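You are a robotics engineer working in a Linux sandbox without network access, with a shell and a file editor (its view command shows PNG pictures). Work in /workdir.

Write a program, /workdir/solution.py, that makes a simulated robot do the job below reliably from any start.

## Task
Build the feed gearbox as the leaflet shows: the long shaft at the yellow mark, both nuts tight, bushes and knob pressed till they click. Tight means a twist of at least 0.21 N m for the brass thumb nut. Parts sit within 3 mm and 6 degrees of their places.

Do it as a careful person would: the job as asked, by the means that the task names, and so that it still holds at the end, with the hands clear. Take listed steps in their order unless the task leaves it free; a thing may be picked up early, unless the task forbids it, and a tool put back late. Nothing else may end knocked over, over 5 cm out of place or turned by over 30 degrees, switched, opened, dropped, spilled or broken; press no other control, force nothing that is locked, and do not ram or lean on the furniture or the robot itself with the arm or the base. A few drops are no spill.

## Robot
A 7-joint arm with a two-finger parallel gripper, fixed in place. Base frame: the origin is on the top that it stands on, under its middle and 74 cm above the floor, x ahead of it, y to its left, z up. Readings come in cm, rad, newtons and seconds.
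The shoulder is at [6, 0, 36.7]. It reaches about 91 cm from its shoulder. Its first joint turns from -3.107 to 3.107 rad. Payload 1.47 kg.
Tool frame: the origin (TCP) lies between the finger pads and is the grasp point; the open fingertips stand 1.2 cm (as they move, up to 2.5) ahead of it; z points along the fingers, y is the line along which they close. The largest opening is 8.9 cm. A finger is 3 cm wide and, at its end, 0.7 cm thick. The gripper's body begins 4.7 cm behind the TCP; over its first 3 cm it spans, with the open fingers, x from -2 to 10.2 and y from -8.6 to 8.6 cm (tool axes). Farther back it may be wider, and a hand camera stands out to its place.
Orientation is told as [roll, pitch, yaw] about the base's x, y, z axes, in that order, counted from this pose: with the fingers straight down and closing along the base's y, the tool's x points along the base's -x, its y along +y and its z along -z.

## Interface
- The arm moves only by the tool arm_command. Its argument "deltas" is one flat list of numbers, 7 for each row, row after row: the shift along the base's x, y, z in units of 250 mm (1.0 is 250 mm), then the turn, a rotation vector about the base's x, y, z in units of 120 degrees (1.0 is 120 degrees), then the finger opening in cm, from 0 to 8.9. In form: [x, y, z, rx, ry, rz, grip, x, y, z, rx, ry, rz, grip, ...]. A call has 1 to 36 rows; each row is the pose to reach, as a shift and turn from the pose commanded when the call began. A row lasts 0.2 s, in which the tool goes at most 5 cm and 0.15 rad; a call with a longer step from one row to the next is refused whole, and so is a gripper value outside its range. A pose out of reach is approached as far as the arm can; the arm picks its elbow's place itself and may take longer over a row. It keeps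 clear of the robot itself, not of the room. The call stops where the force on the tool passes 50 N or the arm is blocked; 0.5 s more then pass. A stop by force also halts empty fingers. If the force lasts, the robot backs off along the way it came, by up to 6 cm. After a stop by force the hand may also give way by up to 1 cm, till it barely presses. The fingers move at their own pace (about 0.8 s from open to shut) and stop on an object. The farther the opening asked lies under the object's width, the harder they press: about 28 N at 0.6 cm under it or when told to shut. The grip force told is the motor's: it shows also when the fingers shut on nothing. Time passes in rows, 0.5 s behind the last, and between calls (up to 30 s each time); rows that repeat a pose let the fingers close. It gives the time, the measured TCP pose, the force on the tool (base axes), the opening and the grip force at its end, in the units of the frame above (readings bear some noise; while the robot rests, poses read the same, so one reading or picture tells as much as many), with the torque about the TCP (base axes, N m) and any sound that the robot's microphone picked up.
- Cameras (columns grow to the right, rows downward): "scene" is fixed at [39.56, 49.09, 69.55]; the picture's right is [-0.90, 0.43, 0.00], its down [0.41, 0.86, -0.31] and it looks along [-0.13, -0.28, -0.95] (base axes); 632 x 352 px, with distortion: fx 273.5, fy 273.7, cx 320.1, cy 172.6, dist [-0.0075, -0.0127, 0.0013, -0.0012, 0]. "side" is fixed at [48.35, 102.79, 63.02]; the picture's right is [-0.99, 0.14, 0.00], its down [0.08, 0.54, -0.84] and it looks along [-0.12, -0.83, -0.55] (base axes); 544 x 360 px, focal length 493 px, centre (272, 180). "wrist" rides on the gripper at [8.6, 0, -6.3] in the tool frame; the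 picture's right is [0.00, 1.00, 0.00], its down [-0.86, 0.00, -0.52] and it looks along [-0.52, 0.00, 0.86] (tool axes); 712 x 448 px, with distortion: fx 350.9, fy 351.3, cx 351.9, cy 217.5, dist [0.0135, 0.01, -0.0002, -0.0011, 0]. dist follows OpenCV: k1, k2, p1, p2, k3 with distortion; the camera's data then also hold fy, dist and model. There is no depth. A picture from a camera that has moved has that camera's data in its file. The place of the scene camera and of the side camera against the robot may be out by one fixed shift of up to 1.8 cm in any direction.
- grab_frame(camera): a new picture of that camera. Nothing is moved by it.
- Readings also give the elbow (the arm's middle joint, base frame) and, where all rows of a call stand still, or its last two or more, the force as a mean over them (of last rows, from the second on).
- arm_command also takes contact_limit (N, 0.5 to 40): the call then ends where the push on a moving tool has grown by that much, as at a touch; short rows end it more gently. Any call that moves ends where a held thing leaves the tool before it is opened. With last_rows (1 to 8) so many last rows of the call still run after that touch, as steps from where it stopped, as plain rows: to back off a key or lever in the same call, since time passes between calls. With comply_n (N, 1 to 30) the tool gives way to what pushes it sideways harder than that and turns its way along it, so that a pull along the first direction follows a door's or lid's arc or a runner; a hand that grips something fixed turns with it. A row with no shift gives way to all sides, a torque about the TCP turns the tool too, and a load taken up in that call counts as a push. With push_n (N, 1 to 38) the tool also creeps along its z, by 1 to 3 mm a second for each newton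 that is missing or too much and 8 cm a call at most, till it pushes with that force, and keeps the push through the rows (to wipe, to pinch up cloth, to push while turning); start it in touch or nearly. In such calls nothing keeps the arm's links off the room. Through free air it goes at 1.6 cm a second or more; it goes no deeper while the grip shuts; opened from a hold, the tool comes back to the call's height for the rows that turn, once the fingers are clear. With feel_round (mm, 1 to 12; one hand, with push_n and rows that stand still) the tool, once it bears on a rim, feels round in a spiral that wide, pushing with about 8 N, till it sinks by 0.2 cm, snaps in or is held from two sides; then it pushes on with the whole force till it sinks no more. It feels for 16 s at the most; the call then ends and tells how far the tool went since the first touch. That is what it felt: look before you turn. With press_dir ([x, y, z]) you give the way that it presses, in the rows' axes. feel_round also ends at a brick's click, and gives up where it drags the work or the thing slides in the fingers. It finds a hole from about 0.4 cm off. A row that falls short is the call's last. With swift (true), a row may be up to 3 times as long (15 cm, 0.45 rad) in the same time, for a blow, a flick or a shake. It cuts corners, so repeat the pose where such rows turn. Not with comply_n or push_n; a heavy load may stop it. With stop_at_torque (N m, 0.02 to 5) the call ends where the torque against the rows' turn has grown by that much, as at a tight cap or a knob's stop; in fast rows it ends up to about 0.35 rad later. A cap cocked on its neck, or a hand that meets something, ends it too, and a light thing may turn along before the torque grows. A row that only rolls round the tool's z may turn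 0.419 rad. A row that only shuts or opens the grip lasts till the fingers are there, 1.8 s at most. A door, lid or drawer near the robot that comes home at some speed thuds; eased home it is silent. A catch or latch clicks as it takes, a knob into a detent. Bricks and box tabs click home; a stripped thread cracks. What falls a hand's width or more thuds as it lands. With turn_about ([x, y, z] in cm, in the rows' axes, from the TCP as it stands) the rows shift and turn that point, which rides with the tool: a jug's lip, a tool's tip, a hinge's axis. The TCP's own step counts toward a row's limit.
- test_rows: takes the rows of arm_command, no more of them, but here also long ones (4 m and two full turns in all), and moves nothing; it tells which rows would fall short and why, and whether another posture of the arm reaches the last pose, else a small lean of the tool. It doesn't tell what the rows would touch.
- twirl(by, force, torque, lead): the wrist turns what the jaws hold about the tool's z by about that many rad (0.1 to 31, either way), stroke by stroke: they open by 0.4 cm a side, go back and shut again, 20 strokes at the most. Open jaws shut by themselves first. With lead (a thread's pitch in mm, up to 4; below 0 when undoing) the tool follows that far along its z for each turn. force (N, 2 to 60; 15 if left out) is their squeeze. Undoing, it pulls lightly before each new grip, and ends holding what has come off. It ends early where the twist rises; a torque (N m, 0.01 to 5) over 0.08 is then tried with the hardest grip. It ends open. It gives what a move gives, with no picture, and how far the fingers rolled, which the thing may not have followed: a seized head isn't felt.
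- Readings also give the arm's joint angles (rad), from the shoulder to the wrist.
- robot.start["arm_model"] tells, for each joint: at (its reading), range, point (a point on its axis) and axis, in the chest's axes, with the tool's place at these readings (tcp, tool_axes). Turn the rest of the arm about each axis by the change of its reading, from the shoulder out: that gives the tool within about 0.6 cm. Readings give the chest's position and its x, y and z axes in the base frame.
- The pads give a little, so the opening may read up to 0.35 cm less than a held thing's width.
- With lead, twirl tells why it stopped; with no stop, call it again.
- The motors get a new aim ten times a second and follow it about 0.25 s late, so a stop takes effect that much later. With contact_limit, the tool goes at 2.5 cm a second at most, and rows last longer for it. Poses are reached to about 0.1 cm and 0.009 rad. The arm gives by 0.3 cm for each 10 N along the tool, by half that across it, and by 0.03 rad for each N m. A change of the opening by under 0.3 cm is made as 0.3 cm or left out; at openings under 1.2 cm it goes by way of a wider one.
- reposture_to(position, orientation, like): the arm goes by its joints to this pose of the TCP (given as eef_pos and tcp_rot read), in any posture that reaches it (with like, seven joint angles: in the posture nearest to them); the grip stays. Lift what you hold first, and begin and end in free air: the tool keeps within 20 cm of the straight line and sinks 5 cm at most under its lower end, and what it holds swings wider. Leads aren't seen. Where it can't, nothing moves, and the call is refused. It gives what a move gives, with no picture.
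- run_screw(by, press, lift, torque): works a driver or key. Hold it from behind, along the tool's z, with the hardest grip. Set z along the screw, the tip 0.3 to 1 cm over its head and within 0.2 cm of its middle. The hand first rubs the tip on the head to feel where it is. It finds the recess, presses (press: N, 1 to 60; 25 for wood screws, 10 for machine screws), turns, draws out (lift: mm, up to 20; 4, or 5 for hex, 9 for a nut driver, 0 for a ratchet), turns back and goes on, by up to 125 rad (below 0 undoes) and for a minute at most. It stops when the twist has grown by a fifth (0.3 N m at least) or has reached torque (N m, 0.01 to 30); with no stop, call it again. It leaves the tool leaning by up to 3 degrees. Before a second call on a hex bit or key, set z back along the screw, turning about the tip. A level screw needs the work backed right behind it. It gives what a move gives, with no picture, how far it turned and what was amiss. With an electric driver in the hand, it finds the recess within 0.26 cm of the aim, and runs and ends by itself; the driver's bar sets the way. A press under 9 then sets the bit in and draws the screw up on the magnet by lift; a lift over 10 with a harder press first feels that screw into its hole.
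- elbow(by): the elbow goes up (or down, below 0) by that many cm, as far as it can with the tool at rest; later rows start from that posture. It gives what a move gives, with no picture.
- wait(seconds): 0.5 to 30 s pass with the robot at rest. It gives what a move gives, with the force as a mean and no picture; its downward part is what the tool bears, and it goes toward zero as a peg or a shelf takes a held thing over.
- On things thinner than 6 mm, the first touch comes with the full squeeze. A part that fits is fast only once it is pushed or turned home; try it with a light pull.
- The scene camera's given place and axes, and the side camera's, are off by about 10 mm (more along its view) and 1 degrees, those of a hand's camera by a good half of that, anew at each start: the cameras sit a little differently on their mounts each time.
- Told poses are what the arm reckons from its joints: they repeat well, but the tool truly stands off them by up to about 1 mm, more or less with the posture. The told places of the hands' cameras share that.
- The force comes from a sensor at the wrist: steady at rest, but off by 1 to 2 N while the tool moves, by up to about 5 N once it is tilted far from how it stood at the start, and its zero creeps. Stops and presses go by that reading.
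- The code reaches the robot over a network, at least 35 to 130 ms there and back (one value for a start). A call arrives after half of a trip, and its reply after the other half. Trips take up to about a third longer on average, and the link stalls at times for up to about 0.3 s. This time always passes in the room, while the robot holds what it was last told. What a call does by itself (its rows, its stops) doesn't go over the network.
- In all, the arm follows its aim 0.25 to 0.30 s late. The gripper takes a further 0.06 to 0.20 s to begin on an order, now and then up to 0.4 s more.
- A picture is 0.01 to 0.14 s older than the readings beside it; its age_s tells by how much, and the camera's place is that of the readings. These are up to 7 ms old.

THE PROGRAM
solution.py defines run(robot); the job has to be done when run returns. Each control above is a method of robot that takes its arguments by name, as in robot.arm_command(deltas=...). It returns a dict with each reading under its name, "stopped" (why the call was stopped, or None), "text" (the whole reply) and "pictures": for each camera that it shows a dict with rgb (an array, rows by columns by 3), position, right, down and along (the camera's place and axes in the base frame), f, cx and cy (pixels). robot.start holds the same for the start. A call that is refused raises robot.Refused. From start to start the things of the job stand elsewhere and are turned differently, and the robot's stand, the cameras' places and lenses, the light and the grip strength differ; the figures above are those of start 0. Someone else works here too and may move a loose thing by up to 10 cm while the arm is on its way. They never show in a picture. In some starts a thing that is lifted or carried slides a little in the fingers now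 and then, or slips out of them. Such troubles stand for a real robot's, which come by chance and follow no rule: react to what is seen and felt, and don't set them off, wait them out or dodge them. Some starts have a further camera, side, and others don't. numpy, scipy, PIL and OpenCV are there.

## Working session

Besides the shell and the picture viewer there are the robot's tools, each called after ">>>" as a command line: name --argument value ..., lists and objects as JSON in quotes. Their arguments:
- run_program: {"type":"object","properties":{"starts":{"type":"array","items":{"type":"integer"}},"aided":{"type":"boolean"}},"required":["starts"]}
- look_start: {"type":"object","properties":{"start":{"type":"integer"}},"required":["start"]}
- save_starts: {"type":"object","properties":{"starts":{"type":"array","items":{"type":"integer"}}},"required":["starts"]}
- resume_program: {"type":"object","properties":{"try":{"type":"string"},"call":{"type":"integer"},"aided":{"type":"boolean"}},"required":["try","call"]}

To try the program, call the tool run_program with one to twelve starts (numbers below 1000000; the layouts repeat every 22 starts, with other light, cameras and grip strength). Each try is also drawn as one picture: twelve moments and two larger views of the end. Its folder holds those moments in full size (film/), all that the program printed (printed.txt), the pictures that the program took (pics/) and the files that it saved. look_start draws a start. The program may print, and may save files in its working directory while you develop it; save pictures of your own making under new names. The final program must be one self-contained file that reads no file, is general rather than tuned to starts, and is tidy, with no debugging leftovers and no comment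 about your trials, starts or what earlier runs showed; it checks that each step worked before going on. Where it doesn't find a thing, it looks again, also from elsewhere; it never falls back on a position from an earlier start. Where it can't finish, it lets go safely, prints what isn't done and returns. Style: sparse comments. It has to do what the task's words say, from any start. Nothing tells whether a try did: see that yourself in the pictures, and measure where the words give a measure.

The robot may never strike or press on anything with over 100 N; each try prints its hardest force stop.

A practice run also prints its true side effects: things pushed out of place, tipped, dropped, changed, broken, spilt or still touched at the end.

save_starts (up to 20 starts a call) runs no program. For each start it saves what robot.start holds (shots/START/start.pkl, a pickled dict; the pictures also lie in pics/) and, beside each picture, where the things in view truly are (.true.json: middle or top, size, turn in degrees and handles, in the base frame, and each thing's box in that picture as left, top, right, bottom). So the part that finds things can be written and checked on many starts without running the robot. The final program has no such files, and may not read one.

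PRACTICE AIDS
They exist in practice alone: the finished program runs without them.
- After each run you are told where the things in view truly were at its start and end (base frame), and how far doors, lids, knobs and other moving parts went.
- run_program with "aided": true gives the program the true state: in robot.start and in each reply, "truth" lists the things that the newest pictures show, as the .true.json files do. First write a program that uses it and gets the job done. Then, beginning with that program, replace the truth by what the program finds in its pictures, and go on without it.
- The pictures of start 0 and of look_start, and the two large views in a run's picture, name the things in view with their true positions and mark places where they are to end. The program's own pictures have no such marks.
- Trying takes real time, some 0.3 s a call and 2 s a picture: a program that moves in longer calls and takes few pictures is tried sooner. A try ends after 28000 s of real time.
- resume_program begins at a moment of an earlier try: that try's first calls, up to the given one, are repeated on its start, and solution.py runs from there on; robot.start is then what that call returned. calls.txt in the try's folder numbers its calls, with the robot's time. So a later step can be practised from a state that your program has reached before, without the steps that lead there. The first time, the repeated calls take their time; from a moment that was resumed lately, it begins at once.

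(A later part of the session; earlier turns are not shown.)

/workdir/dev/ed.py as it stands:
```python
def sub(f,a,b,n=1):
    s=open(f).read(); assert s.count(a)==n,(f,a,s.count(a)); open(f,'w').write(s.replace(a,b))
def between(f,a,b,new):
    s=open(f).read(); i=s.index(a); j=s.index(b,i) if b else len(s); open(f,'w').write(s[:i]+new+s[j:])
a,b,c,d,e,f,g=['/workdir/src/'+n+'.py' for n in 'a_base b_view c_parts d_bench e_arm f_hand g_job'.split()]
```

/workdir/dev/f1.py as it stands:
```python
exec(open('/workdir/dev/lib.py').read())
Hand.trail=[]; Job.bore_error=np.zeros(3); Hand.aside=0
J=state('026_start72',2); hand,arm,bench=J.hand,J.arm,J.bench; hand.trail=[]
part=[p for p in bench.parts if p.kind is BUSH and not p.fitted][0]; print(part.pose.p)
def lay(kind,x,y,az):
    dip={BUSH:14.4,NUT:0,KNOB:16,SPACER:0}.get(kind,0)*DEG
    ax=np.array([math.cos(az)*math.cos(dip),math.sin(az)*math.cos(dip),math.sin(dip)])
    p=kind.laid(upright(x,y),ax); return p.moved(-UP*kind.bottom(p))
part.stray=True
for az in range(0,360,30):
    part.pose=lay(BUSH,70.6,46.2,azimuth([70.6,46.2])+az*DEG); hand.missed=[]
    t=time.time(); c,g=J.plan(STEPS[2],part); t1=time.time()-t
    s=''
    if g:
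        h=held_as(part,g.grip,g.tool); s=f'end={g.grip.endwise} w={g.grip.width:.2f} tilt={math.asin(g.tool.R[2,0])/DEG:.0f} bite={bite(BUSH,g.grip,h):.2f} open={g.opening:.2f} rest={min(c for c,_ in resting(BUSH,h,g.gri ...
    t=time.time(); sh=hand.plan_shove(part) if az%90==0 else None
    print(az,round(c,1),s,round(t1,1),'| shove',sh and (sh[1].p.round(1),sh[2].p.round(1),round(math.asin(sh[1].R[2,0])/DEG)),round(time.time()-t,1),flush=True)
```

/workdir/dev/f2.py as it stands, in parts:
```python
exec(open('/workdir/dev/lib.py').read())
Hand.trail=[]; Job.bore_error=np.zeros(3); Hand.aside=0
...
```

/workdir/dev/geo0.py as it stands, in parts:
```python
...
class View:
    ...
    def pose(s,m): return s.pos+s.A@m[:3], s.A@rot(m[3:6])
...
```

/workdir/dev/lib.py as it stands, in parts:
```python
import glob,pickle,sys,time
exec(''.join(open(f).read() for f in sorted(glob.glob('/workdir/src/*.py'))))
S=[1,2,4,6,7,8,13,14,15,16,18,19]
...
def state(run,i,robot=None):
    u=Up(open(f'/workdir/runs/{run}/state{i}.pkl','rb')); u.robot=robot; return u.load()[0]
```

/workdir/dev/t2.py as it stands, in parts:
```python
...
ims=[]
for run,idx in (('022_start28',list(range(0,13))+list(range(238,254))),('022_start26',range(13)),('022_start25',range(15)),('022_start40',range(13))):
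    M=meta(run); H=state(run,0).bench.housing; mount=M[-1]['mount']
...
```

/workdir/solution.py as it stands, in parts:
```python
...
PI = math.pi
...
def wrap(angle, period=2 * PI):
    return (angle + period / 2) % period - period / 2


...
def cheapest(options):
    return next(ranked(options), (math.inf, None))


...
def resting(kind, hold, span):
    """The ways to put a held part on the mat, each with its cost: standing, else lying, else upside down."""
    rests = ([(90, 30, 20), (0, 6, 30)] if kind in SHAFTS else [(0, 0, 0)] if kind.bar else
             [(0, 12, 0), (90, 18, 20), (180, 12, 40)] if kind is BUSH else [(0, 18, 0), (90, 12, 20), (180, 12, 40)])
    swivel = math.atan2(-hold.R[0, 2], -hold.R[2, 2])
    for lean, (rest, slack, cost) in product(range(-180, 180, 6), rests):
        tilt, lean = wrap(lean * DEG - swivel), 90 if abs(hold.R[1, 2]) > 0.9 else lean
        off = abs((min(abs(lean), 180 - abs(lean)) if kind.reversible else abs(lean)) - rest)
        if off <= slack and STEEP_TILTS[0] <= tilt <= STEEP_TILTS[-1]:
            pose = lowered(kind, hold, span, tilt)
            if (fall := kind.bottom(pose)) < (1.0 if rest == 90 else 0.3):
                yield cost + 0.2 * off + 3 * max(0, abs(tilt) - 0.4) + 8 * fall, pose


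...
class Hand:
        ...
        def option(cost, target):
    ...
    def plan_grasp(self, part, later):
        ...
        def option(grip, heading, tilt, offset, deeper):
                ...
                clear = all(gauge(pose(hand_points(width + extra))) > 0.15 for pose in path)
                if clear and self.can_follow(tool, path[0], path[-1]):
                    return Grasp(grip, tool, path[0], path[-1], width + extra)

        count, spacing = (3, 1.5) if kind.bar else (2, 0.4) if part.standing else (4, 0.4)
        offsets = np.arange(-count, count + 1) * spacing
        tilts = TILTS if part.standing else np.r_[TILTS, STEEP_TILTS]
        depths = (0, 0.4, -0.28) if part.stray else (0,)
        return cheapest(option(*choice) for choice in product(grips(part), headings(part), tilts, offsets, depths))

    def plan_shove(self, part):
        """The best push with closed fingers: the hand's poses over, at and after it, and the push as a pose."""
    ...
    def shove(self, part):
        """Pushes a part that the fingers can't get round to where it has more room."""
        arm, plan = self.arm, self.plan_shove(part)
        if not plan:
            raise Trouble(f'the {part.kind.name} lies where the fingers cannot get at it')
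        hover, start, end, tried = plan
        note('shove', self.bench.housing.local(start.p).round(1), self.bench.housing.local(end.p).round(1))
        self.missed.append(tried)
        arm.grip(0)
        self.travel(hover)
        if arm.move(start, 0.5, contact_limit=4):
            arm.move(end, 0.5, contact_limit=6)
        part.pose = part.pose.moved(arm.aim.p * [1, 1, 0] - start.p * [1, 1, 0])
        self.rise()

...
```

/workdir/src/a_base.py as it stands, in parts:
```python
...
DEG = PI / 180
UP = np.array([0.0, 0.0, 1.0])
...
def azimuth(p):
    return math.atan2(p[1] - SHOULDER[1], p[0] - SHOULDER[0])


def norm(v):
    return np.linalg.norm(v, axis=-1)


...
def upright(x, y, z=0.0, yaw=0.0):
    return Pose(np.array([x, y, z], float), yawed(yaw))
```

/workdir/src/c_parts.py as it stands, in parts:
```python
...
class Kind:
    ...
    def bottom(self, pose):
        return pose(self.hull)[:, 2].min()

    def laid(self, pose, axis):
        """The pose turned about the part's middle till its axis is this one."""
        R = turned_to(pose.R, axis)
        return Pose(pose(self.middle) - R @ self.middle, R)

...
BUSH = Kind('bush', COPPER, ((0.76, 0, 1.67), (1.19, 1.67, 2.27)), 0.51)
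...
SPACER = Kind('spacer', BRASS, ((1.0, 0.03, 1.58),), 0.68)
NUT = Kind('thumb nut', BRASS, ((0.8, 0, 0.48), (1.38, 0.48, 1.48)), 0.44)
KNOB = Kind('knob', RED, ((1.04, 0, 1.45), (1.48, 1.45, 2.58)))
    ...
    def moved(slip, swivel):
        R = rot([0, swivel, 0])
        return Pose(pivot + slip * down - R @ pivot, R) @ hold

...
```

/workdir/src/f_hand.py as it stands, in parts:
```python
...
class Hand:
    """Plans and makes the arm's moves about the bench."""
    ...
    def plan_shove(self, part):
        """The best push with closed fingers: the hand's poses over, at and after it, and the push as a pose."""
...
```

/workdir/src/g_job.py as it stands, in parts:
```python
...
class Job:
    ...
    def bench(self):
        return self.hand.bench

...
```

>>> run_program --starts '[6,1]'

```text
start 6: the program ran to its end; ended at 492 s after 265 calls; force stops 0; side effects: none; picture: runs/035_start6/film.png
truly, at the start (base frame, cm): long gear shaft middle [62.1, 40.2, 5.1], turned -135.0 degrees; shaft washer middle [32.5, 10.5, 2.1], turned -135.0 degrees; short gear shaft middle [65.5, 43.6, 4.1], turned -135.0 degrees; shaft washer middle [28.6, 6.6, 2.1], turned -135.0 degrees; short gear shaft middle [58.7, 36.8, 4.1], turned -135.0 degrees; shaft washer middle [24.7, 2.7, 2.1], turned -135.0 degrees; small gear middle [22.3, 18.7, 0.8], turned -110.0 degrees; large gear middle [16.9, 11.4, 0.8], turned -157.0 degrees; small gear middle [59.4, 43.7, 0.8], turned -45.0 degrees; large gear middle [38.5, 17.0, 0.8], turned 69.0 degrees; gear spacer middle [47.8, 58.3, 0.8], turned -89.0 degrees; gear spacer middle [27.4, -6.1, 0.8], turned -104.0 degrees; gear bridge middle [28.0, 34.3, 0.5], turned 3.0 degrees; flanged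 bush middle [71.7, 44.2, 1.2], turned -109.0 degrees; flanged bush middle [47.3, 51.2, 1.2], turned -39.0 degrees; flanged bush middle [52.4, 34.0, 1.2], turned -56.0 degrees
truly, at the end (base frame, cm): long gear shaft middle [62.1, 40.2, 5.1], turned -135.0 degrees; shaft washer middle [32.5, 10.5, 2.1], turned -135.0 degrees; short gear shaft middle [65.5, 43.6, 4.1], turned -135.0 degrees; shaft washer middle [28.6, 6.6, 2.1], turned -135.0 degrees; short gear shaft middle [58.7, 36.8, 4.1], turned -135.0 degrees; shaft washer middle [24.7, 2.7, 2.1], turned -135.0 degrees; small gear middle [22.3, 18.7, 0.8], turned -110.0 degrees; large gear middle [16.9, 11.4, 0.8], turned -157.0 degrees; small gear middle [59.4, 43.7, 0.8], turned -45.0 degrees; large gear middle [38.5, 17.0, 0.8], turned 69.0 degrees; gear spacer middle [47.8, 58.3, 0.8], turned -89.0 degrees; gear spacer middle [27.4, -6.1, 0.8], turned -104.0 degrees; gear bridge middle [28.0, 34.3, 0.5], turned 3.0 degrees; flanged bush middle [71.8, 44.1, 1.2], turned -109.0 degrees; flanged bush middle [47.3, 51.2, 1.2], turned -39.0 degrees; flanged bush middle [42.7, 32.1, 2.2], turned 160.0 degrees
Trying the bush again, as the bush slipped out of the fingers.
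done
cpu 84 MB 371

start 1: the program ran to its end; ended at 374 s after 206 calls; force stops 0; side effects: none; picture: runs/035_start1/film.png
truly, at the start (base frame, cm): long gear shaft middle [62.2, 33.2, 5.1], turned -135.0 degrees; shaft washer middle [32.5, 3.5, 2.1], turned -135.0 degrees; short gear shaft middle [65.6, 36.6, 4.0], turned -135.0 degrees; shaft washer middle [28.6, -0.3, 2.1], turned -135.0 degrees; short gear shaft middle [58.8, 29.9, 4.0], turned -135.0 degrees; shaft washer middle [24.7, -4.2, 2.1], turned -135.0 degrees; small gear middle [22.5, 27.8, 0.8], turned -138.0 degrees; large gear middle [18.6, 8.4, 0.8], turned -123.0 degrees; small gear middle [50.8, 41.0, 0.8], turned -38.0 degrees; large gear middle [28.7, 11.7, 0.8], turned -159.0 degrees; gear spacer middle [58.6, 50.0, 0.8], turned -163.0 degrees; gear spacer middle [15.0, -4.2, 0.8], turned 134.0 degrees; gear bridge middle [33.7, 34.4, 0.5], turned 78.0 degrees; flanged bush middle [78.3, 37.4, 1.2], turned 117.0 degrees; flanged bush middle [68.4, 33.2, 1.2], turned -159.0 degrees; flanged bush middle [54.1, 26.2, 1.2], turned 51.0 degrees
truly, at the end (base frame, cm): long gear shaft middle [62.2, 33.2, 5.1], turned -135.0 degrees; shaft washer middle [32.5, 3.5, 2.1], turned -135.0 degrees; short gear shaft middle [65.6, 36.6, 4.0], turned -135.0 degrees; shaft washer middle [28.6, -0.3, 2.1], turned -135.0 degrees; short gear shaft middle [58.8, 29.9, 4.0], turned -135.0 degrees; shaft washer middle [24.7, -4.2, 2.1], turned -135.0 degrees; small gear middle [22.5, 27.8, 0.8], turned -138.0 degrees; large gear middle [18.6, 8.4, 0.8], turned -123.0 degrees; small gear middle [50.8, 41.0, 0.8], turned -38.0 degrees; large gear middle [28.7, 11.7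, 0.8], turned -159.0 degrees; gear spacer middle [45.6, 15.2, 0.8], turned 50.0 degrees; gear spacer middle [15.0, -4.2, 0.8], turned 134.0 degrees; gear bridge middle [33.7, 34.4, 0.5], turned 78.0 degrees; flanged bush middle [78.3, 37.4, 1.2], turned 117.0 degrees; flanged bush middle [68.4, 33.2, 1.2], turned -159.0 degrees; flanged bush middle [54.1, 26.2, 1.2], turned 51.0 degrees
done
cpu 72 MB 359
```

```bash
cd /workdir; for s in 6 1; do echo == $s; sed -n '/step 0/,$p' runs/035_start$s/log.txt | grep -v look | cut -c1-170 | grep -vE '^#[0-9]+ (repo|arm_) +t|there ' | head -70; done
```

```text
== 6
==== step 0 bush after call 42 wall 05:05:04
   locate bush [-0.015, -0.01, 0.0] 0.00 0.81
   grasp bush [53.28, 34.3, 3.97] -170.00 -16.00 3.50 0.64 2.40
#48 arm_ {'contact_limit': 6} t97 p[53.24, 34.31, 5.89] yaw-170.0 F[-0.2, 0.0, 0.2] Tz0.0 w3.49 q 
   locate bush [0.02, -0.015, 0.0] 0.00 0.67
#52 arm_ {'contact_limit': 4} t101 p[53.29, 34.31, 4.02] yaw-170.0 F[0.0, -0.1, 0.4] Tz0.01 w3.49 q 
#54 arm_ {'contact_limit': 14} t104 p[53.28, 34.29, 5.92] yaw-170.0 F[0.0, -0.1, -0.2] Tz0.0 w2.39 q 
#58 arm_ {'contact_limit': 8} t116 p[36.26, 40.81, 3.83] yaw-126.5 F[-0.2, -0.4, -0.1] Tz0.04 w2.39 q 
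#59 arm_ {'contact_limit': 3} t118 p[36.27, 40.82, 2.81] yaw-126.5 F[-0.3, 0.0, -0.2] Tz0.01 w2.39 q stopped in row 8: TOUCH
   sink 0.71 0.68 [9.08, 11.17]
   parked bush 72.00 56.19
   identify [8.0, 11.0, 1.06] [('bush', 1.01)]
   stray bush [38.37, 43.81, 0.78] 77.66 0.00
   LAID [38.37, 43.81, 0.78] 1.36
   locate bush [0.005, 0.015, 0.0] 0.00 0.53
   grasp bush [37.73, 42.93, 2.97] -36.00 0.00 3.87 0.60 2.27
#82 arm_ {'contact_limit': 6} t161 p[37.76, 42.94, 6.14] yaw-36.1 F[0.0, -0.1, 0.1] Tz0.0 w3.89 q 
   locate bush [0.01, 0.0, 0.0] 0.00 0.48
#86 arm_ {'contact_limit': 4} t165 p[37.76, 42.92, 3.03] yaw-36.1 F[-0.1, -0.1, 0.2] Tz0.0 w3.89 q 
#88 arm_ {'contact_limit': 14} t170 p[37.73, 42.89, 6.13] yaw-36.1 F[-0.2, -0.3, -0.3] Tz0.0 w2.31 q 
#91 arm_ {'contact_limit': 8} t180 p[67.85, 48.94, 3.92] yaw-141.5 F[-0.1, -0.2, -0.3] Tz0.01 w2.31 q 
#92 arm_ {'contact_limit': 3} t182 p[67.9, 48.98, 2.9] yaw-141.5 F[0.3, 0.1, 0.4] Tz0.01 w2.31 q stopped in row 8: TOUCH
   sink 1.18 1.12 [34.43, -7.15]
   parked bush 90.00 24.11
   identify [34.52, -5.99, 1.18] [('bush', 1.06)]
   stray bush [69.39, 48.4, 0.73] 75.40 0.00
   FAR [69.39, 48.4, 0.73] 1.32
   locate bush [-0.015, -0.005, 0.0] 0.00 0.51
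   grasp bush [68.18, 48.86, 3.14] -142.53 24.00 3.87 0.34 2.27
#114 arm_ {'contact_limit': 6} t226 p[68.13, 48.83, 5.9] yaw-142.4 F[0.2, 0.1, 0.1] Tz0.01 w3.89 q 
   locate bush [0.025, 0.0, 0.0] 0.00 0.55
#118 arm_ {'contact_limit': 4} t230 p[68.16, 48.88, 3.1] yaw-142.4 F[0.1, 0.0, 0.0] Tz0.01 w3.89 q 
#120 arm_ {'contact_limit': 14} t234 p[68.16, 48.84, 5.96] yaw-142.4 F[0.2, 0.0, -0.1] Tz0.01 w2.29 q 
   TROUBLE the bush slipped out of the fingers
   spots [[34.5, -6.3, 1.0], [34.5, -6.3, 0.0], [33.0, -8.0, 0.6]] ['bush']
   identify [34.52, -6.32, 1.02] [('bush', 1.05)]
   stray bush [67.96, 48.15, 0.81] 78.54 0.00
   locate bush [0.0, -0.005, 0.0] 0.00 0.55
   grasp bush [68.63, 47.27, 3.53] -135.77 24.00 3.37 0.29 2.27
#168 arm_ {'contact_limit': 6} t315 p[68.62, 47.28, 5.9] yaw-135.9 F[0.2, 0.0, -0.1] Tz0.02 w3.4 q 
   locate bush [0.02, 0.025, 0.0] 0.00 0.58
#172 arm_ {'contact_limit': 4} t319 p[68.64, 47.29, 3.55] yaw-135.9 F[0.2, 0.0, 0.1] Tz0.02 w3.4 q 
#174 arm_ {'contact_limit': 14} t322 p[68.6, 47.3, 5.91] yaw-135.9 F[0.3, 0.1, -0.4] Tz0.02 w2.35 q 
#177 arm_ {'contact_limit': 8} t332 p[36.34, 43.75, 4.13] yaw-36.4 F[0.4, 0.0, -0.2] Tz-0.01 w2.35 q 
#178 arm_ {'contact_limit': 3} t334 p[36.35, 43.84, 3.04] yaw-36.4 F[0.7, 0.2, 0.6] Tz0.0 w2.35 q stopped in row 8: TOUCH
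   sink 1.18 1.09 [6.91, 10.88]
   parked bush 90.00 -15.14
   identify [8.0, 11.0, 1.18] [('bush', 1.02)]
   stray bush [37.0, 41.79, 0.72] 74.75 0.00
   locate bush [0.065, 0.06, 0.0] 0.00 0.51
   grasp bush [38.13, 43.78, 3.52] -118.79 -24.00 3.50 0.53 2.40
#200 arm_ {'contact_limit': 6} t375 p[38.13, 43.75, 5.98] yaw-119.0 F[0.4, 0.1, 0.3] Tz-0.01 w3.49 q 
   locate bush [-0.04, -0.07, -0.0] 0.00 0.66
#204 arm_ {'contact_limit': 4} t380 p[38.05, 43.71, 3.51] yaw-119.0 F[0.4, 0.0, 0.3] Tz-0.01 w3.49 q 
#206 arm_ {'contact_limit': 14} t383 p[38.06, 43.71, 6.02] yaw-119.0 F[0.4, -0.1, -0.1] Tz-0.03 w2.39 q 
#209 arm_ {'contact_limit': 8} t395 p[29.85, 43.55, 3.85] yaw133.9 F[0.6, 0.1, 0.1] Tz-0.06 w2.39 q 
#210 arm_ {'contact_limit': 3} t397 p[29.9, 43.61, 2.9] yaw133.9 F[0.3, 0.3, 0.9] Tz-0.06 w2.39 q stopped in row 8: TOUCH
   sink 0.00 0.06 [3.01, 15.0]
   parked bush 0.00 50.68
   identify [3.0, 15.0, 1.14] [('bush', 1.32)]
   stray bush [31.33, 42.15, 0.0] 0.00 -0.00
   locate bush [0.005, 0.0, 0.0] 0.00 0.80
   grasp bush [31.34, 42.15, 4.14] -120.00 0.00 3.50 0.67 2.40
#233 arm_ {'contact_limit': 6} t440 p[31.3, 42.15, 6.03] yaw-119.9 F[0.4, 0.1, 0.1] Tz0.0 w3.49 q 
   locate bush [0.05, 0.035, -0.0] 0.00 0.64
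#237 arm_ {'contact_limit': 4} t444 p[31.41, 42.18, 4.18] yaw-120.0 F[0.2, 0.0, 0.1] Tz0.0 w3.49 q 
#239 arm_ {'contact_limit': 14} t447 p[31.38, 42.17, 6.02] yaw-119.9 F[0.3, 0.0, -0.3] Tz-0.01 w2.39 q 
   hold 0.00 0.00 0.00 0.56
   aside -0.05
#245 arm_ {'contact_limit': 8} t457 p[42.68, 32.13, 7.44] yaw-135.0 F[0.4, 0.3, 0.0] Tz0.0 w2.39 q 
== 1
==== step 0 bush after call 42 wall 05:05:04
   locate spacer [-0.02, -0.02, 0.0] 0.00 0.84
   grasp spacer [57.35, 50.64, 3.15] -30.00 -32.00 3.10 0.50 2.00
#48 arm_ {'contact_limit': 6} t97 p[57.35, 50.65, 4.91] yaw-29.9 F[1.7, -1.3, 0.0] Tz0.03 w3.07 q 
   locate spacer [-0.06, 0.025, 0.0] 0.00 0.69
#52 arm_ {'contact_limit': 4} t100 p[57.29, 50.62, 3.17] yaw-29.9 F[1.8, -1.4, 0.4] Tz0.04 w3.07 q 
#54 arm_ {'contact_limit': 14} t104 p[57.27, 50.66, 4.99] yaw-29.9 F[1.7, -1.2, -0.2] Tz0.02 w1.99 q 
#58 arm_ {'contact_limit': 8} t118 p[48.59, 17.95, 3.94] yaw-157.2 F[0.9, -0.9, -1.2] Tz0.14 w1.99 q 
#59 arm_ {'contact_limit': 3} t120 p[48.57, 17.95, 3.12] yaw-157.2 F[0.7, -0.7, -0.1] Tz0.11 w1.99 q stopped in row 7: TOUCH
#60 arm_ {'contact_limit': 6} t121 p[48.64, 18.0, 2.84] yaw-157.2 F[-0.4, -1.4, 3.7] Tz0.12 w1.99 q 
   sink 0.95 0.90 [5.83, -10.28]
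   parked spacer 78.00 45.80
   identify [5.0, -10.0, 1.12] [('spacer', 1.17)]
   stray spacer [49.8, 18.2, 0.98] 90.00 0.00
   LAID [49.8, 18.2, 0.98] 1.57
   locate spacer [0.005, 0.04, 0.0] 0.00 0.64
   grasp spacer [50.53, 18.55, 2.93] 113.62 0.00 3.18 0.60 1.58
#82 arm_ {'contact_limit': 6} t159 p[50.52, 18.51, 5.69] yaw113.4 F[0.6, -0.4, -0.3] Tz0.01 w3.19 q 
   locate spacer [0.025, -0.05, 0.0] 0.00 0.62
#86 arm_ {'contact_limit': 4} t163 p[50.49, 18.47, 2.93] yaw113.4 F[0.6, -0.5, -0.6] Tz0.01 w3.19 q 
#88 arm_ {'contact_limit': 14} t166 p[50.54, 18.52, 5.74] yaw113.4 F[0.5, -0.7, -1.2] Tz0.01 w1.61 q 
#91 arm_ {'contact_limit': 8} t176 p[71.17, 44.7, 3.98] yaw-161.0 F[0.8, 0.0, -1.0] Tz0.03 w1.61 q 
#92 arm_ {'contact_limit': 3} t178 p[71.19, 44.72, 2.93] yaw-161.0 F[0.8, -0.4, 0.1] Tz0.05 w1.61 q stopped in row 8: TOUCH
   sink 1.25 1.18 [38.46, -7.34]
   parked spacer 90.00 26.68
   identify [38.8, -6.63, 1.25] [('spacer', 1.16)]
   stray spacer [72.04, 44.19, 0.98] 90.00 0.00
   FAR [72.04, 44.19, 0.98] 1.57
   locate spacer [0.005, -0.01, 0.0] 0.00 0.61
   shove [37.1, -9.4, 3.0] [37.6, -6.4, 3.0]
#118 arm_ {'contact_limit': 4} t224 p[72.71, 41.86, 3.04] yaw-146.0 F[0.7, -0.5, -0.9] Tz0.06 w0.0 q 
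#119 arm_ {'contact_limit': 6} t226 p[71.02, 44.35, 3.03] yaw-145.9 F[0.7, -0.2, -0.8] Tz0.03 w0.0 q 
   SHOVED
   identify [39.16, -3.58, 0.98] [('spacer', 1.13)]
   stray spacer [70.97, 46.03, 0.98] 90.00 0.00
   locate spacer [0.015, 0.03, 0.0] 0.00 0.60
   grasp spacer [70.3, 46.58, 3.18] -150.19 32.00 3.18 0.51 1.58
#140 arm_ {'contact_limit': 6} t266 p[70.3, 46.56, 5.31] yaw-150.3 F[0.7, 0.0, -1.1] Tz0.03 w3.19 q 
   locate spacer [0.005, -0.04, 0.0] 0.00 0.60
#144 arm_ {'contact_limit': 4} t270 p[70.29, 46.58, 3.21] yaw-150.3 F[0.4, 0.2, -1.0] Tz0.01 w3.19 q 
#146 arm_ {'contact_limit': 14} t273 p[70.27, 46.55, 5.32] yaw-150.3 F[0.6, 0.1, -1.3] Tz0.02 w1.61 q 
#149 arm_ {'contact_limit': 8} t283 p[43.57, 38.38, 3.85] yaw136.9 F[-0.4, -0.1, -1.1] Tz0.0 w1.61 q 
#150 arm_ {'contact_limit': 3} t285 p[43.7, 38.42, 2.9] yaw136.9 F[-0.1, -0.3, -0.8] Tz0.0 w1.61 q stopped in row 8: TOUCH
   sink 0.99 1.03 [13.3, 9.95]
   parked spacer 90.00 -10.28
   identify [14.0, 10.0, 0.99] [('spacer', 1.19)]
   stray spacer [42.27, 38.58, 0.98] 90.00 0.00
   locate spacer [0.025, 0.0, 0.0] 0.00 0.63
   grasp spacer [41.53, 37.77, 2.84] -133.31 57.00 3.10 0.56 2.00
#172 arm_ {'contact_limit': 6} t322 p[41.52, 37.75, 4.59] yaw-133.0 F[-0.6, 0.1, -2.3] Tz-0.05 w3.07 q 
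   locate spacer [-0.015, -0.01, 0.0] 0.00 0.58
#176 arm_ {'contact_limit': 4} t326 p[41.49, 37.83, 2.87] yaw-133.0 F[-0.9, -0.2, -2.7] Tz-0.06 w3.07 q 
#178 arm_ {'contact_limit': 14} t329 p[41.49, 37.76, 4.58] yaw-133.0 F[-0.7, -0.1, -3.1] Tz-0.05 w1.99 q 
#182 arm_ {'contact_limit': 8} t340 p[47.11, 15.76, 3.96] yaw-159.0 F[-0.8, -0.7, -1.2] Tz-0.01 w1.99 q 
#183 arm_ {'contact_limit': 3} t342 p[47.15, 15.74, 3.08] yaw-159.0 F[-0.6, -0.7, -1.3] Tz-0.03 w1.99 q stopped in row 7: TOUCH
   sink 1.70 1.80 [-1.09, -9.04]
   parked spacer 174.00 -26.99
   identify [-1.0, -9.0, 0.92] [('spacer', 1.44)]
   stray spacer [45.49, 15.19, -0.03] 0.00 0.00
==== step 1 bush after call 200 wall 05:16:02
```

```bash
cd /workdir; cat > dev/f3.py <<'EOF'
src=open('/workdir/dev/lib.py').read().replace("for f in sorted(glob.glob('/workdir/src/*.py'))))","for f in sorted(glob.glob('/workdir/src/*.py'))).replace('(0, 0.4, 0.6)','(0, 0.4, -0.4, 0.6, 0.9)').replace('8 * tilt','8 * abs(tilt)'))")
exec(src)
Hand.trail=[]; Job.bore_error=np.zeros(3); Hand.aside=0
def lay(kind,x,y,az):
    dip={BUSH:14.4,NUT:0,KNOB:16,SPACER:0}.get(kind,0)*DEG
    ax=np.array([math.cos(az)*math.cos(dip),math.sin(az)*math.cos(dip),math.sin(dip)])
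    p=kind.laid(upright(x,y),ax); return p.moved(-UP*kind.bottom(p))
cases=[('022_start23',SPACER,13.4,-0.2,35),('022_start23',SPACER,12.9,-5.5,160),('022_start25',KNOB,10.4,13.6,-19),('022_start25',SPACER,66,59.7,-113)]
for run,kind,x,y,az in cases[int(sys.argv[1])::2]:
    J=state(run,0); hand,bench=J.hand,J.bench
    part=min((p for p in bench.parts if p.kind is kind),key=lambda p:norm(p.pose.p-[x,y,0])); print('was',part.pose.p.round(1))
    part.pose=lay(kind,x,y,azimuth([x,y])+az*DEG); t=time.time(); sh=hand.plan_shove(part)
    print(run,kind.name,x,y,sh and (sh[1].p.round(1),sh[2].p.round(1),round(math.asin(sh[1].R[2,0])/DEG)),round(time.time()-t),flush=True)
EOF
(OMP_NUM_THREADS=1 timeout 100 python3 dev/f3.py 0 & OMP_NUM_THREADS=1 timeout 100 python3 dev/f3.py 1; wait)
```

```text
was [15.  -4.3  0. ]
022_start23 spacer 12.9 -5.5 None 19
was [15.  -4.3  0. ]
022_start23 spacer 13.4 -0.2 None 24
was [63.9 53.6  0. ]
022_start25 spacer 66 59.7 (array([62. , 60.4,  2.9]), array([64.4, 58.5,  2.9]), 52) 7
was [15.   9.5  0. ]
022_start25 knob 10.4 13.6 None 18
```

```bash
cd /workdir; cat > /tmp/e2.py <<'EOF'
exec(open('/workdir/dev/ed.py').read())
sub(f,'''        return cheapest(option(*choice) for choice in product(
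            bearings, (2.5, 5, 9), np.arange(4) * PI / 2, (0, 0.4, 0.6), (0, 0.6, -0.6, 1.2, -1.2), (0.15, 0.5, 1.1)))[1]
''','''        stances = np.arange(4) * PI / 2, (0, 0.4, 0.6, 0.9), (0, 0.6, -0.6, 1.2, -1.2), (0.15, 0.5, 1.1)
        return cheapest(option(*choice) for choice in product(bearings, (2.5, 5, 9), *stances))[1]
''')
sub(f,'''        tilt, lean = wrap(lean * DEG - swivel), 90 if abs(hold.R[1, 2]) > 0.9 else lean
        off = abs((min(abs(lean), 180 - abs(lean)) if kind.reversible else abs(lean)) - rest)
''','''        tilt, slant = wrap(lean * DEG - swivel), 90 if endwise else abs(lean)
        off = abs((min(slant, 180 - slant) if kind.reversible else slant) - rest)
''')
sub(f,'''    swivel = math.atan2(-hold.R[0, 2], -hold.R[2, 2])
''','''    swivel, endwise = math.atan2(-hold.R[0, 2], -hold.R[2, 2]), abs(hold.R[1, 2]) > 0.9
''')
sub(f,"to where it has more room.","to where it has more room or is nearer.")
EOF
python3 /tmp/e2.py; dev/final.sh; diff old/final2.py solution.py; OMP_NUM_THREADS=1 timeout 60 python3 dev/f1.py | cut -c1-80 | head -5; cp solution.py old/final3.py; cp -r src old/src10
```

```text
1966 lines; longest 120
unused globals set()
undefined set()
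1109c1109
< Grip = namedtuple('Grip', 'width waist depth')
---
> Grip = namedtuple('Grip', 'width waist depth endwise', defaults=[False])
1143c1143
<     """Where the pads can bear: on the widest ring and, once a part has fallen over, on any long one."""
---
>     """Where the pads can bear: on the widest ring and, once a part has fallen over, on any long one or its ends."""
1152a1153,1154
>     if part.pose.lean > 1 and kind.radius < 3:
>         yield Grip(kind.height, kind.middle[None], 0.6, True)
1166,1167c1168,1170
<     axis = hold.R[:, 2] * [1, 0, 1] / norm(hold.R[::2, 2])
<     if part.kind.teeth or (part.kind in SHAFTS and part.standing):
---
>     axis = hold.R[:, 2] * ([0, 1, 0] if grip.endwise else [1, 0, 1])
>     axis /= norm(axis)
>     if grip.endwise or part.kind.teeth or (part.kind in SHAFTS and part.standing):
1177c1180
<     wider = [shape for shape in kind.solids(hold) if shape[2] > grip.width / 2 + 0.06]
---
>     wider = [shape for shape in kind.solids(hold) if shape[2] > grip.width / 2 + 0.06 and not grip.endwise]
1200c1203
<     swivel = math.atan2(-hold.R[0, 2], -hold.R[2, 2])
---
>     swivel, endwise = math.atan2(-hold.R[0, 2], -hold.R[2, 2]), abs(hold.R[1, 2]) > 0.9
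1202,1203c1205,1206
<         tilt = wrap(lean * DEG - swivel)
<         off = abs((min(abs(lean), 180 - abs(lean)) if kind.reversible else abs(lean)) - rest)
---
>         tilt, slant = wrap(lean * DEG - swivel), 90 if endwise else abs(lean)
>         off = abs((min(slant, 180 - slant) if kind.reversible else slant) - rest)
1209a1213,1216
> def within_reach(tool):
>     return norm(tool(0, 0, -24.7) - SHOULDER) < 71
> 
> 
1342,1345c1349,1352
<                    + 20 * (grip.width < 1))
<             tool, width = grasp_pose(part, grip, heading, tilt, offset, deeper), grip.width
<             skew = abs(tool.R[:, 1] @ part.pose.R[:, 2])
<             if skew > 0.5 or norm(tool(0, 0, -24.7) - SHOULDER) > 71:
---
>                    + 20 * (grip.width < 1) + 10 * grip.endwise)
>             tool, width = grasp_pose(part, grip, heading + PI / 2 * grip.endwise, tilt, offset, deeper), grip.width
>             skew = abs(math.acos(min(1, abs(tool.R[:, 1] @ part.pose.R[:, 2]))) - PI / 2 * (not grip.endwise))
>             if skew > 0.52 or not within_reach(tool):
1358c1365,1366
<             gaps = {extra: min(gauge(tool(hand_points(width + extra))), 0.7) for extra in (1.1, 0.6)}
---
>             extras = (1.6, 1.1) if grip.endwise else (1.1, 0.6)
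>             gaps = {extra: min(gauge(tool(hand_points(width + extra))), 0.7) for extra in extras}
1363c1371
<             yield 5 * max(0, 0.7 - gap) + 2 * (1.1 - extra)
---
>             yield 5 * max(0, 0.7 - gap) + 2 * (extras[0] - extra)
1378,1380c1386,1388
<     def shove(self, part):
<         """Pushes a part that the fingers can't get round to where it has more room."""
<         arm, gauge, points = self.arm, self.bench.gauge(part), hand_points(0)
---
>     def plan_shove(self, part):
>         """The best push with closed fingers: the hand's poses over, at and after it, and the push as a pose."""
>         gauge, points = self.bench.gauge(part), hand_points(0)
1382c1390,1391
<         body = hull[hull[:, 2] > hull[:, 2].min() + 0.2]
---
>         low, high = np.percentile(hull[:, 2], [0, 100])
>         body = hull[hull[:, 2] > low + 0.2]
1384,1388c1393,1405
<         def option(bearing, length, turn, aside, level):
<             way, across = yawed(bearing).T[:2]
<             yield 0.3 * length + abs(aside) + level + 6 * (2 - gauge(body + way * length)) + 3 * sum(
<                 norm(old.p - middle) < 3 and old.R[:, 0] @ way > 0.8 for old in self.missed)
<             if min(gauge(body + way * far) for far in np.arange(0.5, length)) < min(gauge(body), 0) - 0.1:
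---
>         @lru_cache(None)
>         def outcome(bearing, length):
>             way = yawed(bearing)[:, 0]
>             end = middle + way * length
>             blocked = min(gauge(body + way * far) for far in np.arange(0.5, length)) < min(gauge(body), 0) - 0.1
>             if blocked or self.bench.lookup(self.bench.top, end[None])[0] < 5:
>                 return math.inf
>             repeats = sum(norm(old.p - middle) < 3 and old.R[:, 0] @ way > 0.8 for old in self.missed)
>             return 0.3 * length + 6 * (2 - gauge(body + way * length)) + 3 * repeats + 0.5 * max(
>                 0, norm((end - SHOULDER)[:2]) - 66)
> 
>         def option(bearing, length, turn, tilt, aside, level):
>             if level > high - low - 0.2 or outcome(bearing, length) == math.inf:
1390,1391c1407,1413
<             tip = middle + way * (((hull - middle) @ way).min() - 2) + across * aside
<             start = Pose(tip, tool_axes(bearing + turn)).at_height(hull[:, 2].min() + level + fingertip(0))
---
>             yield outcome(bearing, length) + abs(aside) + level + 8 * tilt
>             way, across = yawed(bearing).T[:2]
>             axes = tool_axes(bearing + turn, tilt)
>             start = Pose(middle * [1, 1, 0] + across * aside - axes[:, 2] * fingertip(0), axes)
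>             start = start.moved(UP * (low + level - start(points)[:, 2].min()))
>             tips = start(points)[start(points)[:, 2] < high + 0.2]
>             start = start.moved(way * ((hull @ way).min() - (tips @ way).max() - 0.5))
1395,1397c1417,1418
<             clear = level < np.ptp(hull[:, 2]) - 0.2 and all(gauge(tool(points)) > 0.12 for tool in path)
<             far_from_edge = self.bench.lookup(self.bench.top, end.p[None])[0] > 5
<             if clear and far_from_edge and self.can_follow(path[-1], start, end):
---
>             clear = within_reach(start) and within_reach(end) and all(gauge(tool(points)) > 0.12 for tool in path)
>             if clear and self.can_follow(path[-1], start, end):
1401,1402c1422,1427
<         plan = cheapest(option(*choice) for choice in product(
<             bearings, (2.5, 5, 9), np.arange(4) * PI / 2, (0, 0.6, -0.6, 1.2, -1.2), (0.15, 0.5, 1.1)))[1]
---
>         stances = np.arange(4) * PI / 2, (0, 0.4, 0.6, 0.9), (0, 0.6, -0.6, 1.2, -1.2), (0.15, 0.5, 1.1)
>         return cheapest(option(*choice) for choice in product(bearings, (2.5, 5, 9), *stances))[1]
> 
>     def shove(self, part):
>         """Pushes a part that the fingers can't get round to where it has more room or is nearer."""
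>         arm, plan = self.arm, self.plan_shove(part)
[71.78956364 44.21905149  0.        ]
0 29.3 end=False w=2.40 tilt=24 bite=0.39 open=3.50 rest=20.0 1.7 | shove (array
30 30.2 end=False w=2.40 tilt=32 bite=0.56 open=3.50 rest=20.0 1.3 | shove None 
60 45.4 end=True w=2.27 tilt=32 bite=0.36 open=3.87 rest=20.0 1.9 | shove None 0
90 39.5 end=True w=2.27 tilt=24 bite=0.48 open=3.87 rest=20.0 1.1 | shove (array
```

>>> run_program --starts '[118,121,123,125,128,129]'

```text
start 118: the program ran to its end; ended at 1713 s after 805 calls; force stops 0; side effects: none; picture: runs/036_start118/film.png
truly, at the start (base frame, cm): long gear shaft middle [72.4, -15.5, 5.1], turned 180.0 degrees; shaft washer middle [30.4, -15.5, 2.1], turned 180.0 degrees; short gear shaft middle [77.2, -15.5, 4.1], turned 180.0 degrees; shaft washer middle [24.9, -15.5, 2.1], turned 180.0 degrees; short gear shaft middle [67.6, -15.5, 4.1], turned 180.0 degrees; shaft washer middle [19.4, -15.5, 2.1], turned 180.0 degrees; small gear middle [34.9, -8.7, 0.8], turned -155.0 degrees; large gear middle [20.0, 0.5, 0.8], turned -156.0 degrees; small gear middle [74.2, -9.0, 0.8], turned -101.0 degrees; large gear middle [27.7, -9.2, 0.8], turned 7.0 degrees; gear spacer middle [67.6, 11.5, 0.8], turned -151.0 degrees; gear spacer middle [38.7, -14.4, 0.8], turned -166.0 degrees; gear bridge middle [48.9, 6.1, 0.5], turned 34.0 degrees; flanged bush middle [86.1, -5.7, 1.2], turned -5.0 degrees; flanged bush middle [67.3, 7.1, 1.2], turned 17.0 degrees; flanged bush middle [63.4, -7.4, 1.2], turned 105.0 degrees
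truly, at the end (base frame, cm): long gear shaft middle [52.9, -7.5, 5.5], turned -165.0 degrees; shaft washer middle [52.8, -7.5, 6.7], turned -166.0 degrees; short gear shaft middle [44.8, -7.5, 4.5], turned -167.0 degrees; shaft washer middle [48.8, -7.5, 6.7], turned -157.0 degrees; short gear shaft middle [48.8, -7.5, 4.5], turned -156.0 degrees; shaft washer middle [44.8, -7.5, 6.7], turned -145.0 degrees; small gear middle [52.8, -7.5, 4.1], turned 15.0 degrees; large gear middle [44.8, -7.5, 5.7], turned -167.0 degrees; small gear middle [48.8, -7.5, 5.7], turned -96.0 degrees; large gear middle [48.8, -7.5, 4.1], turned -36.0 degrees; gear spacer middle [52.9, -7.5, 5.7], turned -176.0 degrees; gear spacer middle [44.8, -7.5, 4.1], turned -77.0 degrees; gear bridge middle [48.8, -7.5, 7.5], turned 0.0 degrees; flanged bush middle [44.9, -7.5, 2.2], turned -144.0 degrees; flanged bush middle [48.9, -7.5, 2.2], turned -7.0 degrees; flanged bush middle [52.9, -7.5, 2.2], turned 104.0 degrees
Trying the bush again, as the bush slipped out of the fingers.
Trying the small gear again, as the small gear is not where it was.
Trying the large gear again, as the large gear is not where it was.
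Trying the large gear again, as the large gear slipped out of the fingers.
The gearbox is built.

start 121: the program ran to its end; ended at 1362 s after 618 calls; force stops 0; side effects: none; picture: runs/036_start121/film.png
truly, at the start (base frame, cm): long gear shaft middle [62.2, 33.2, 5.1], turned -135.0 degrees; shaft washer middle [32.5, 3.5, 2.1], turned -135.0 degrees; short gear shaft middle [65.6, 36.6, 4.0], turned -135.0 degrees; shaft washer middle [28.6, -0.3, 2.1], turned -135.0 degrees; short gear shaft middle [58.8, 29.9, 4.0], turned -135.0 degrees; shaft washer middle [24.7, -4.2, 2.1], turned -135.0 degrees; small gear middle [25.4, 15.6, 0.8], turned -76.0 degrees; large gear middle [17.6, -1.0, 0.8], turned -102.0 degrees; small gear middle [42.2, 42.9, 0.8], turned 159.0 degrees; large gear middle [29.6, 9.3, 0.8], turned 152.0 degrees; gear spacer middle [49.9, 35.8, 0.8], turned 78.0 degrees; gear spacer middle [42.4, 8.7, 0.8], turned 78.0 degrees; gear bridge middle [32.2, 30.1, 0.5], turned -135.0 degrees; flanged bush middle [53.2, 49.7, 1.2], turned 56.0 degrees; flanged bush middle [47.1, 39.7, 1.2], turned -131.0 degrees; flanged bush middle [55.7, 25.5, 1.2], turned 0.0 degrees
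truly, at the end (base frame, cm): long gear shaft middle [42.8, 25.1, 5.5], turned -120.0 degrees; shaft washer middle [42.8, 25.1, 6.7], turned -113.0 degrees; short gear shaft middle [37.1, 19.4, 4.4], turned -120.0 degrees; shaft washer middle [40.0, 22.3, 6.7], turned -114.0 degrees; short gear shaft middle [39.9, 22.3, 4.4], turned -123.0 degrees; shaft washer middle [37.1, 19.5, 6.7], turned -93.0 degrees; small gear middle [42.8, 25.1, 4.1], turned -60.0 degrees; large gear middle [37.1, 19.4, 5.7], turned -61.0 degrees; small gear middle [39.9, 22.2, 5.7], turned 117.0 degrees; large gear middle [39.9, 22.2, 4.1], turned 117.0 degrees; gear spacer middle [42.8, 25.1, 5.7], turned 68.0 degrees; gear spacer middle [37.1, 19.5, 4.1], turned 113.0 degrees; gear bridge middle [39.9, 22.3, 7.5], turned -135.0 degrees; flanged bush middle [37.1, 19.5, 2.2], turned 36.0 degrees; flanged bush middle [39.9, 22.3, 2.2], turned -141.0 degrees; flanged bush middle [42.8, 25.1, 2.2], turned 0.0 degrees
Trying the bridge again, as the bridge slipped out of the fingers.
The gearbox is built.

start 123: the program ran to its end; ended at 1550 s after 676 calls; force stops 0; side effects: none; picture: runs/036_start123/film.png
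truly, at the start (base frame, cm): long gear shaft middle [62.2, 33.2, 5.1], turned -135.0 degrees; shaft washer middle [32.5, 3.5, 2.1], turned -135.0 degrees; short gear shaft middle [65.6, 36.6, 4.0], turned -135.0 degrees; shaft washer middle [28.6, -0.3, 2.1], turned -135.0 degrees; short gear shaft middle [58.8, 29.9, 4.0], turned -135.0 degrees; shaft washer middle [24.7, -4.2, 2.1], turned -135.0 degrees; small gear middle [26.5, 12.9, 0.8], turned -136.0 degrees; large gear middle [21.8, 2.0, 0.8], turned -141.0 degrees; small gear middle [48.6, 44.2, 0.8], turned -69.0 degrees; large gear middle [41.2, 10.9, 0.8], turned -163.0 degrees; gear spacer middle [71.8, 41.2, 0.8], turned -147.0 degrees; gear spacer middle [32.4, -6.9, 0.8], turned 59.0 degrees; gear bridge middle [29.8, 26.7, 0.5], turned 59.0 degrees; flanged bush middle [51.8, 50.7, 1.2], turned -109.0 degrees; flanged bush middle [61.4, 38.2, 1.2], turned -163.0 degrees; flanged bush middle [38.2, 39.4, 1.2], turned 33.0 degrees
truly, at the end (base frame, cm): long gear shaft middle [42.8, 25.1, 5.5], turned -120.0 degrees; shaft washer middle [42.7, 25.1, 6.7], turned -113.0 degrees; short gear shaft middle [37.1, 19.5, 4.4], turned -119.0 degrees; shaft washer middle [40.0, 22.3, 6.7], turned -104.0 degrees; short gear shaft middle [39.9, 22.3, 4.4], turned -117.0 degrees; shaft washer middle [37.1, 19.5, 6.7], turned -93.0 degrees; small gear middle [42.7, 25.1, 4.1], turned -180.0 degrees; large gear middle [37.1, 19.5, 5.7], turned -119.0 degrees; small gear middle [39.9, 22.3, 5.7], turned -57.0 degrees; large gear middle [40.0, 22.3, 4.1], turned -117.0 degrees; gear spacer middle [42.7, 25.1, 5.7], turned -146.0 degrees; gear spacer middle [37.2, 19.5, 4.1], turned 95.0 degrees; gear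 bridge middle [39.9, 22.3, 7.5], turned 45.0 degrees; flanged bush middle [37.1, 19.5, 2.2], turned -130.0 degrees; flanged bush middle [39.9, 22.3, 2.2], turned -126.0 degrees; flanged bush middle [42.8, 25.1, 2.2], turned 13.0 degrees
Trying the bush again, as the arm was stopped on its way.
Trying the large gear again, as the large gear could not be lifted.
The gearbox is built.

start 125: the program ran to its end; ended at 1879 s after 1094 calls; force stops 0; side effects: none; picture: runs/036_start125/film.png
truly, at the start (base frame, cm): long gear shaft middle [72.4, -15.5, 5.1], turned 180.0 degrees; shaft washer middle [30.4, -15.5, 2.1], turned 180.0 degrees; short gear shaft middle [77.2, -15.5, 4.1], turned 180.0 degrees; shaft washer middle [24.9, -15.5, 2.1], turned 180.0 degrees; short gear shaft middle [67.6, -15.5, 4.1], turned 180.0 degrees; shaft washer middle [19.4, -15.5, 2.1], turned 180.0 degrees; small gear middle [26.5, 0.7, 0.8], turned 170.0 degrees; large gear middle [18.2, -1.8, 0.8], turned -167.0 degrees; small gear middle [72.5, 6.0, 0.8], turned 73.0 degrees; large gear middle [27.7, -8.1, 0.8], turned -175.0 degrees; gear spacer middle [67.3, 1.8, 0.8], turned -5.0 degrees; gear spacer middle [17.7, -23.5, 0.8], turned 134.0 degrees; gear bridge middle [47.8, 6.5, 0.5], turned -33.0 degrees; flanged bush middle [79.9, -10.4, 1.2], turned -43.0 degrees; flanged bush middle [75.0, -6.7, 1.2], turned 59.0 degrees; flanged bush middle [62.3, -17.9, 1.2], turned -147.0 degrees
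truly, at the end (base frame, cm): long gear shaft middle [52.9, -7.5, 5.5], turned -165.0 degrees; shaft washer middle [30.4, -15.5, 2.1], turned 180.0 degrees; short gear shaft middle [44.9, -7.5, 4.5], turned -166.0 degrees; shaft washer middle [24.9, -15.5, 2.1], turned 180.0 degrees; short gear shaft middle [48.8, -7.5, 4.5], turned -156.0 degrees; shaft washer middle [19.4, -15.5, 2.1], turned 180.0 degrees; small gear middle [52.9, -7.5, 4.1], turned 135.0 degrees; large gear middle [12.3, -9.5, 0.8], turned -166.0 degrees; small gear middle [48.8, -7.5, 5.7], turned 84.0 degrees; large gear middle [48.8, -7.5, 4.1], turned -36.0 degrees; gear spacer middle [44.8, -7.5, 4.1], turned -5.0 degrees; gear spacer middle [53.0, -7.5, 5.7], turned -160.0 degrees; gear bridge middle [47.8, 6.5, 0.5], turned -33.0 degrees; flanged bush middle [44.9, -7.5, 2.2], turned -88.0 degrees; flanged bush middle [48.9, -7.5, 2.2], turned 54.0 degrees; flanged bush middle [52.9, -7.5, 2.2], turned -152.0 degrees
Trying the large gear again, as the large gear slipped out of the fingers.
Trying the large gear again, as the large gear slipped out of the fingers.
Trying the large gear again, as the large gear is not where it was.
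Trying the large gear again, as there is no place to look from.
Trying the large gear again, as there is no place to look from.
Trying the large gear again, as there is no place to look from.
Trying the large gear again, as there is no place to look from.
Trying the large gear again, as there is no place to look from.
Trying the large gear again, as there is no place to look from.
Trying the large gear again, as there is no place to look from.
Trying the large gear again, as there is no place to look from.
Trying the large gear again, as there is no place to look from.
Trying the large gear again, as there is no place to look from.
Trying the large gear again, as there is no place to look from.
Trying the large gear again, as there is no place to look from.
Trying the large gear again, as there is no place to look from.
Trying the large gear again, as there is no place to look from.
Trying the large gear again, as there is no place to look from.
Stopped, as the large gear could not be fitted. Not fitted: 1 x large gear, 3 x washer, 1 x bridge, 2 x thumb nut, 1 x knob

start 128: the program ran to its end; ended at 1310 s after 627 calls; force stops 0; side effects: none; picture: runs/036_start128/film.png
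truly, at the start (base frame, cm): long gear shaft middle [62.2, 33.2, 5.1], turned -135.0 degrees; shaft washer middle [32.5, 3.5, 2.1], turned -135.0 degrees; short gear shaft middle [65.6, 36.6, 4.0], turned -135.0 degrees; shaft washer middle [28.6, -0.3, 2.1], turned -135.0 degrees; short gear shaft middle [58.8, 29.9, 4.0], turned -135.0 degrees; shaft washer middle [24.7, -4.2, 2.1], turned -135.0 degrees; small gear middle [34.5, 26.2, 0.8], turned 149.0 degrees; large gear middle [21.1, 8.1, 0.8], turned -152.0 degrees; small gear middle [51.2, 41.2, 0.8], turned 70.0 degrees; large gear middle [27.4, 13.2, 0.8], turned 49.0 degrees; gear spacer middle [58.1, 17.9, 0.8], turned -57.0 degrees; gear spacer middle [25.5, 34.4, 0.8], turned -82.0 degrees; gear bridge middle [39.0, 2.6, 0.5], turned 48.0 degrees; flanged bush middle [55.9, 44.6, 1.2], turned 46.0 degrees; flanged bush middle [47.6, 33.4, 1.2], turned -160.0 degrees; flanged bush middle [51.0, 16.0, 1.2], turned -178.0 degrees
truly, at the end (base frame, cm): long gear shaft middle [42.8, 25.1, 5.5], turned -121.0 degrees; shaft washer middle [42.8, 25.1, 6.7], turned -153.0 degrees; short gear shaft middle [37.1, 19.4, 4.5], turned -119.0 degrees; shaft washer middle [39.9, 22.2, 6.7], turned -104.0 degrees; short gear shaft middle [39.9, 22.3, 4.5], turned -117.0 degrees; shaft washer middle [37.0, 19.4, 6.7], turned -94.0 degrees; small gear middle [42.7, 25.1, 4.1], turned -120.0 degrees; large gear middle [37.1, 19.4, 5.7], turned -119.0 degrees; small gear middle [39.9, 22.2, 5.7], turned 63.0 degrees; large gear middle [39.9, 22.3, 4.1], turned 63.0 degrees; gear spacer middle [37.1, 19.4, 4.1], turned -132.0 degrees; gear spacer middle [42.8, 25.1, 5.7], turned -112.0 degrees; gear bridge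 middle [39.9, 22.2, 7.5], turned 45.0 degrees; flanged bush middle [37.1, 19.5, 2.2], turned 35.0 degrees; flanged bush middle [39.9, 22.3, 2.2], turned -170.0 degrees; flanged bush middle [42.8, 25.1, 2.2], turned -168.0 degrees
Trying the large gear again, as the large gear slipped out of the fingers.
The gearbox is built.

start 129: the program ran to its end; ended at 1518 s after 696 calls; force stops 0; side effects: none; picture: runs/036_start129/film.png
truly, at the start (base frame, cm): long gear shaft middle [72.4, -15.5, 5.1], turned 180.0 degrees; shaft washer middle [30.4, -15.5, 2.1], turned 180.0 degrees; short gear shaft middle [77.2, -15.5, 4.1], turned 180.0 degrees; shaft washer middle [24.9, -15.5, 2.1], turned 180.0 degrees; short gear shaft middle [67.6, -15.5, 4.1], turned 180.0 degrees; shaft washer middle [19.4, -15.5, 2.1], turned 180.0 degrees; small gear middle [31.0, 8.2, 0.8], turned 160.0 degrees; large gear middle [18.5, -3.1, 0.8], turned -171.0 degrees; small gear middle [64.0, 1.5, 0.8], turned -66.0 degrees; large gear middle [28.5, -9.7, 0.8], turned -174.0 degrees; gear spacer middle [52.4, -17.8, 0.8], turned -77.0 degrees; gear spacer middle [14.2, -14.4, 0.8], turned 0.0 degrees; gear bridge middle [47.7, 0.4, 0.5], turned -166.0 degrees; flanged bush middle [69.3, 7.0, 1.2], turned -68.0 degrees; flanged bush middle [74.3, -10.0, 1.2], turned 155.0 degrees; flanged bush middle [75.3, -4.3, 1.2], turned 169.0 degrees
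truly, at the end (base frame, cm): long gear shaft middle [52.9, -7.5, 5.5], turned -166.0 degrees; shaft washer middle [52.8, -7.5, 6.7], turned -125.0 degrees; short gear shaft middle [44.9, -7.5, 4.5], turned -166.0 degrees; shaft washer middle [48.9, -7.5, 6.7], turned -156.0 degrees; short gear shaft middle [48.9, -7.5, 4.5], turned -167.0 degrees; shaft washer middle [44.9, -7.6, 6.7], turned -135.0 degrees; small gear middle [48.9, -7.5, 5.7], turned 132.0 degrees; large gear middle [44.9, -7.5, 5.7], turned -106.0 degrees; small gear middle [52.9, -7.5, 4.1], turned -45.0 degrees; large gear middle [48.8, -7.5, 4.1], turned -108.0 degrees; gear spacer middle [44.9, -7.5, 4.1], turned -57.0 degrees; gear spacer middle [52.8, -7.5, 5.7], turned -4.0 degrees; gear bridge middle [48.8, -7.5, 7.5], turned -180.0 degrees; flanged bush middle [52.9, -7.5, 2.2], turned -91.0 degrees; flanged bush middle [48.9, -7.5, 2.2], turned -159.0 degrees; flanged bush middle [44.9, -7.5, 2.2], turned 153.0 degrees
Trying the bush again, as the bush is not where it was.
The gearbox is built.
```

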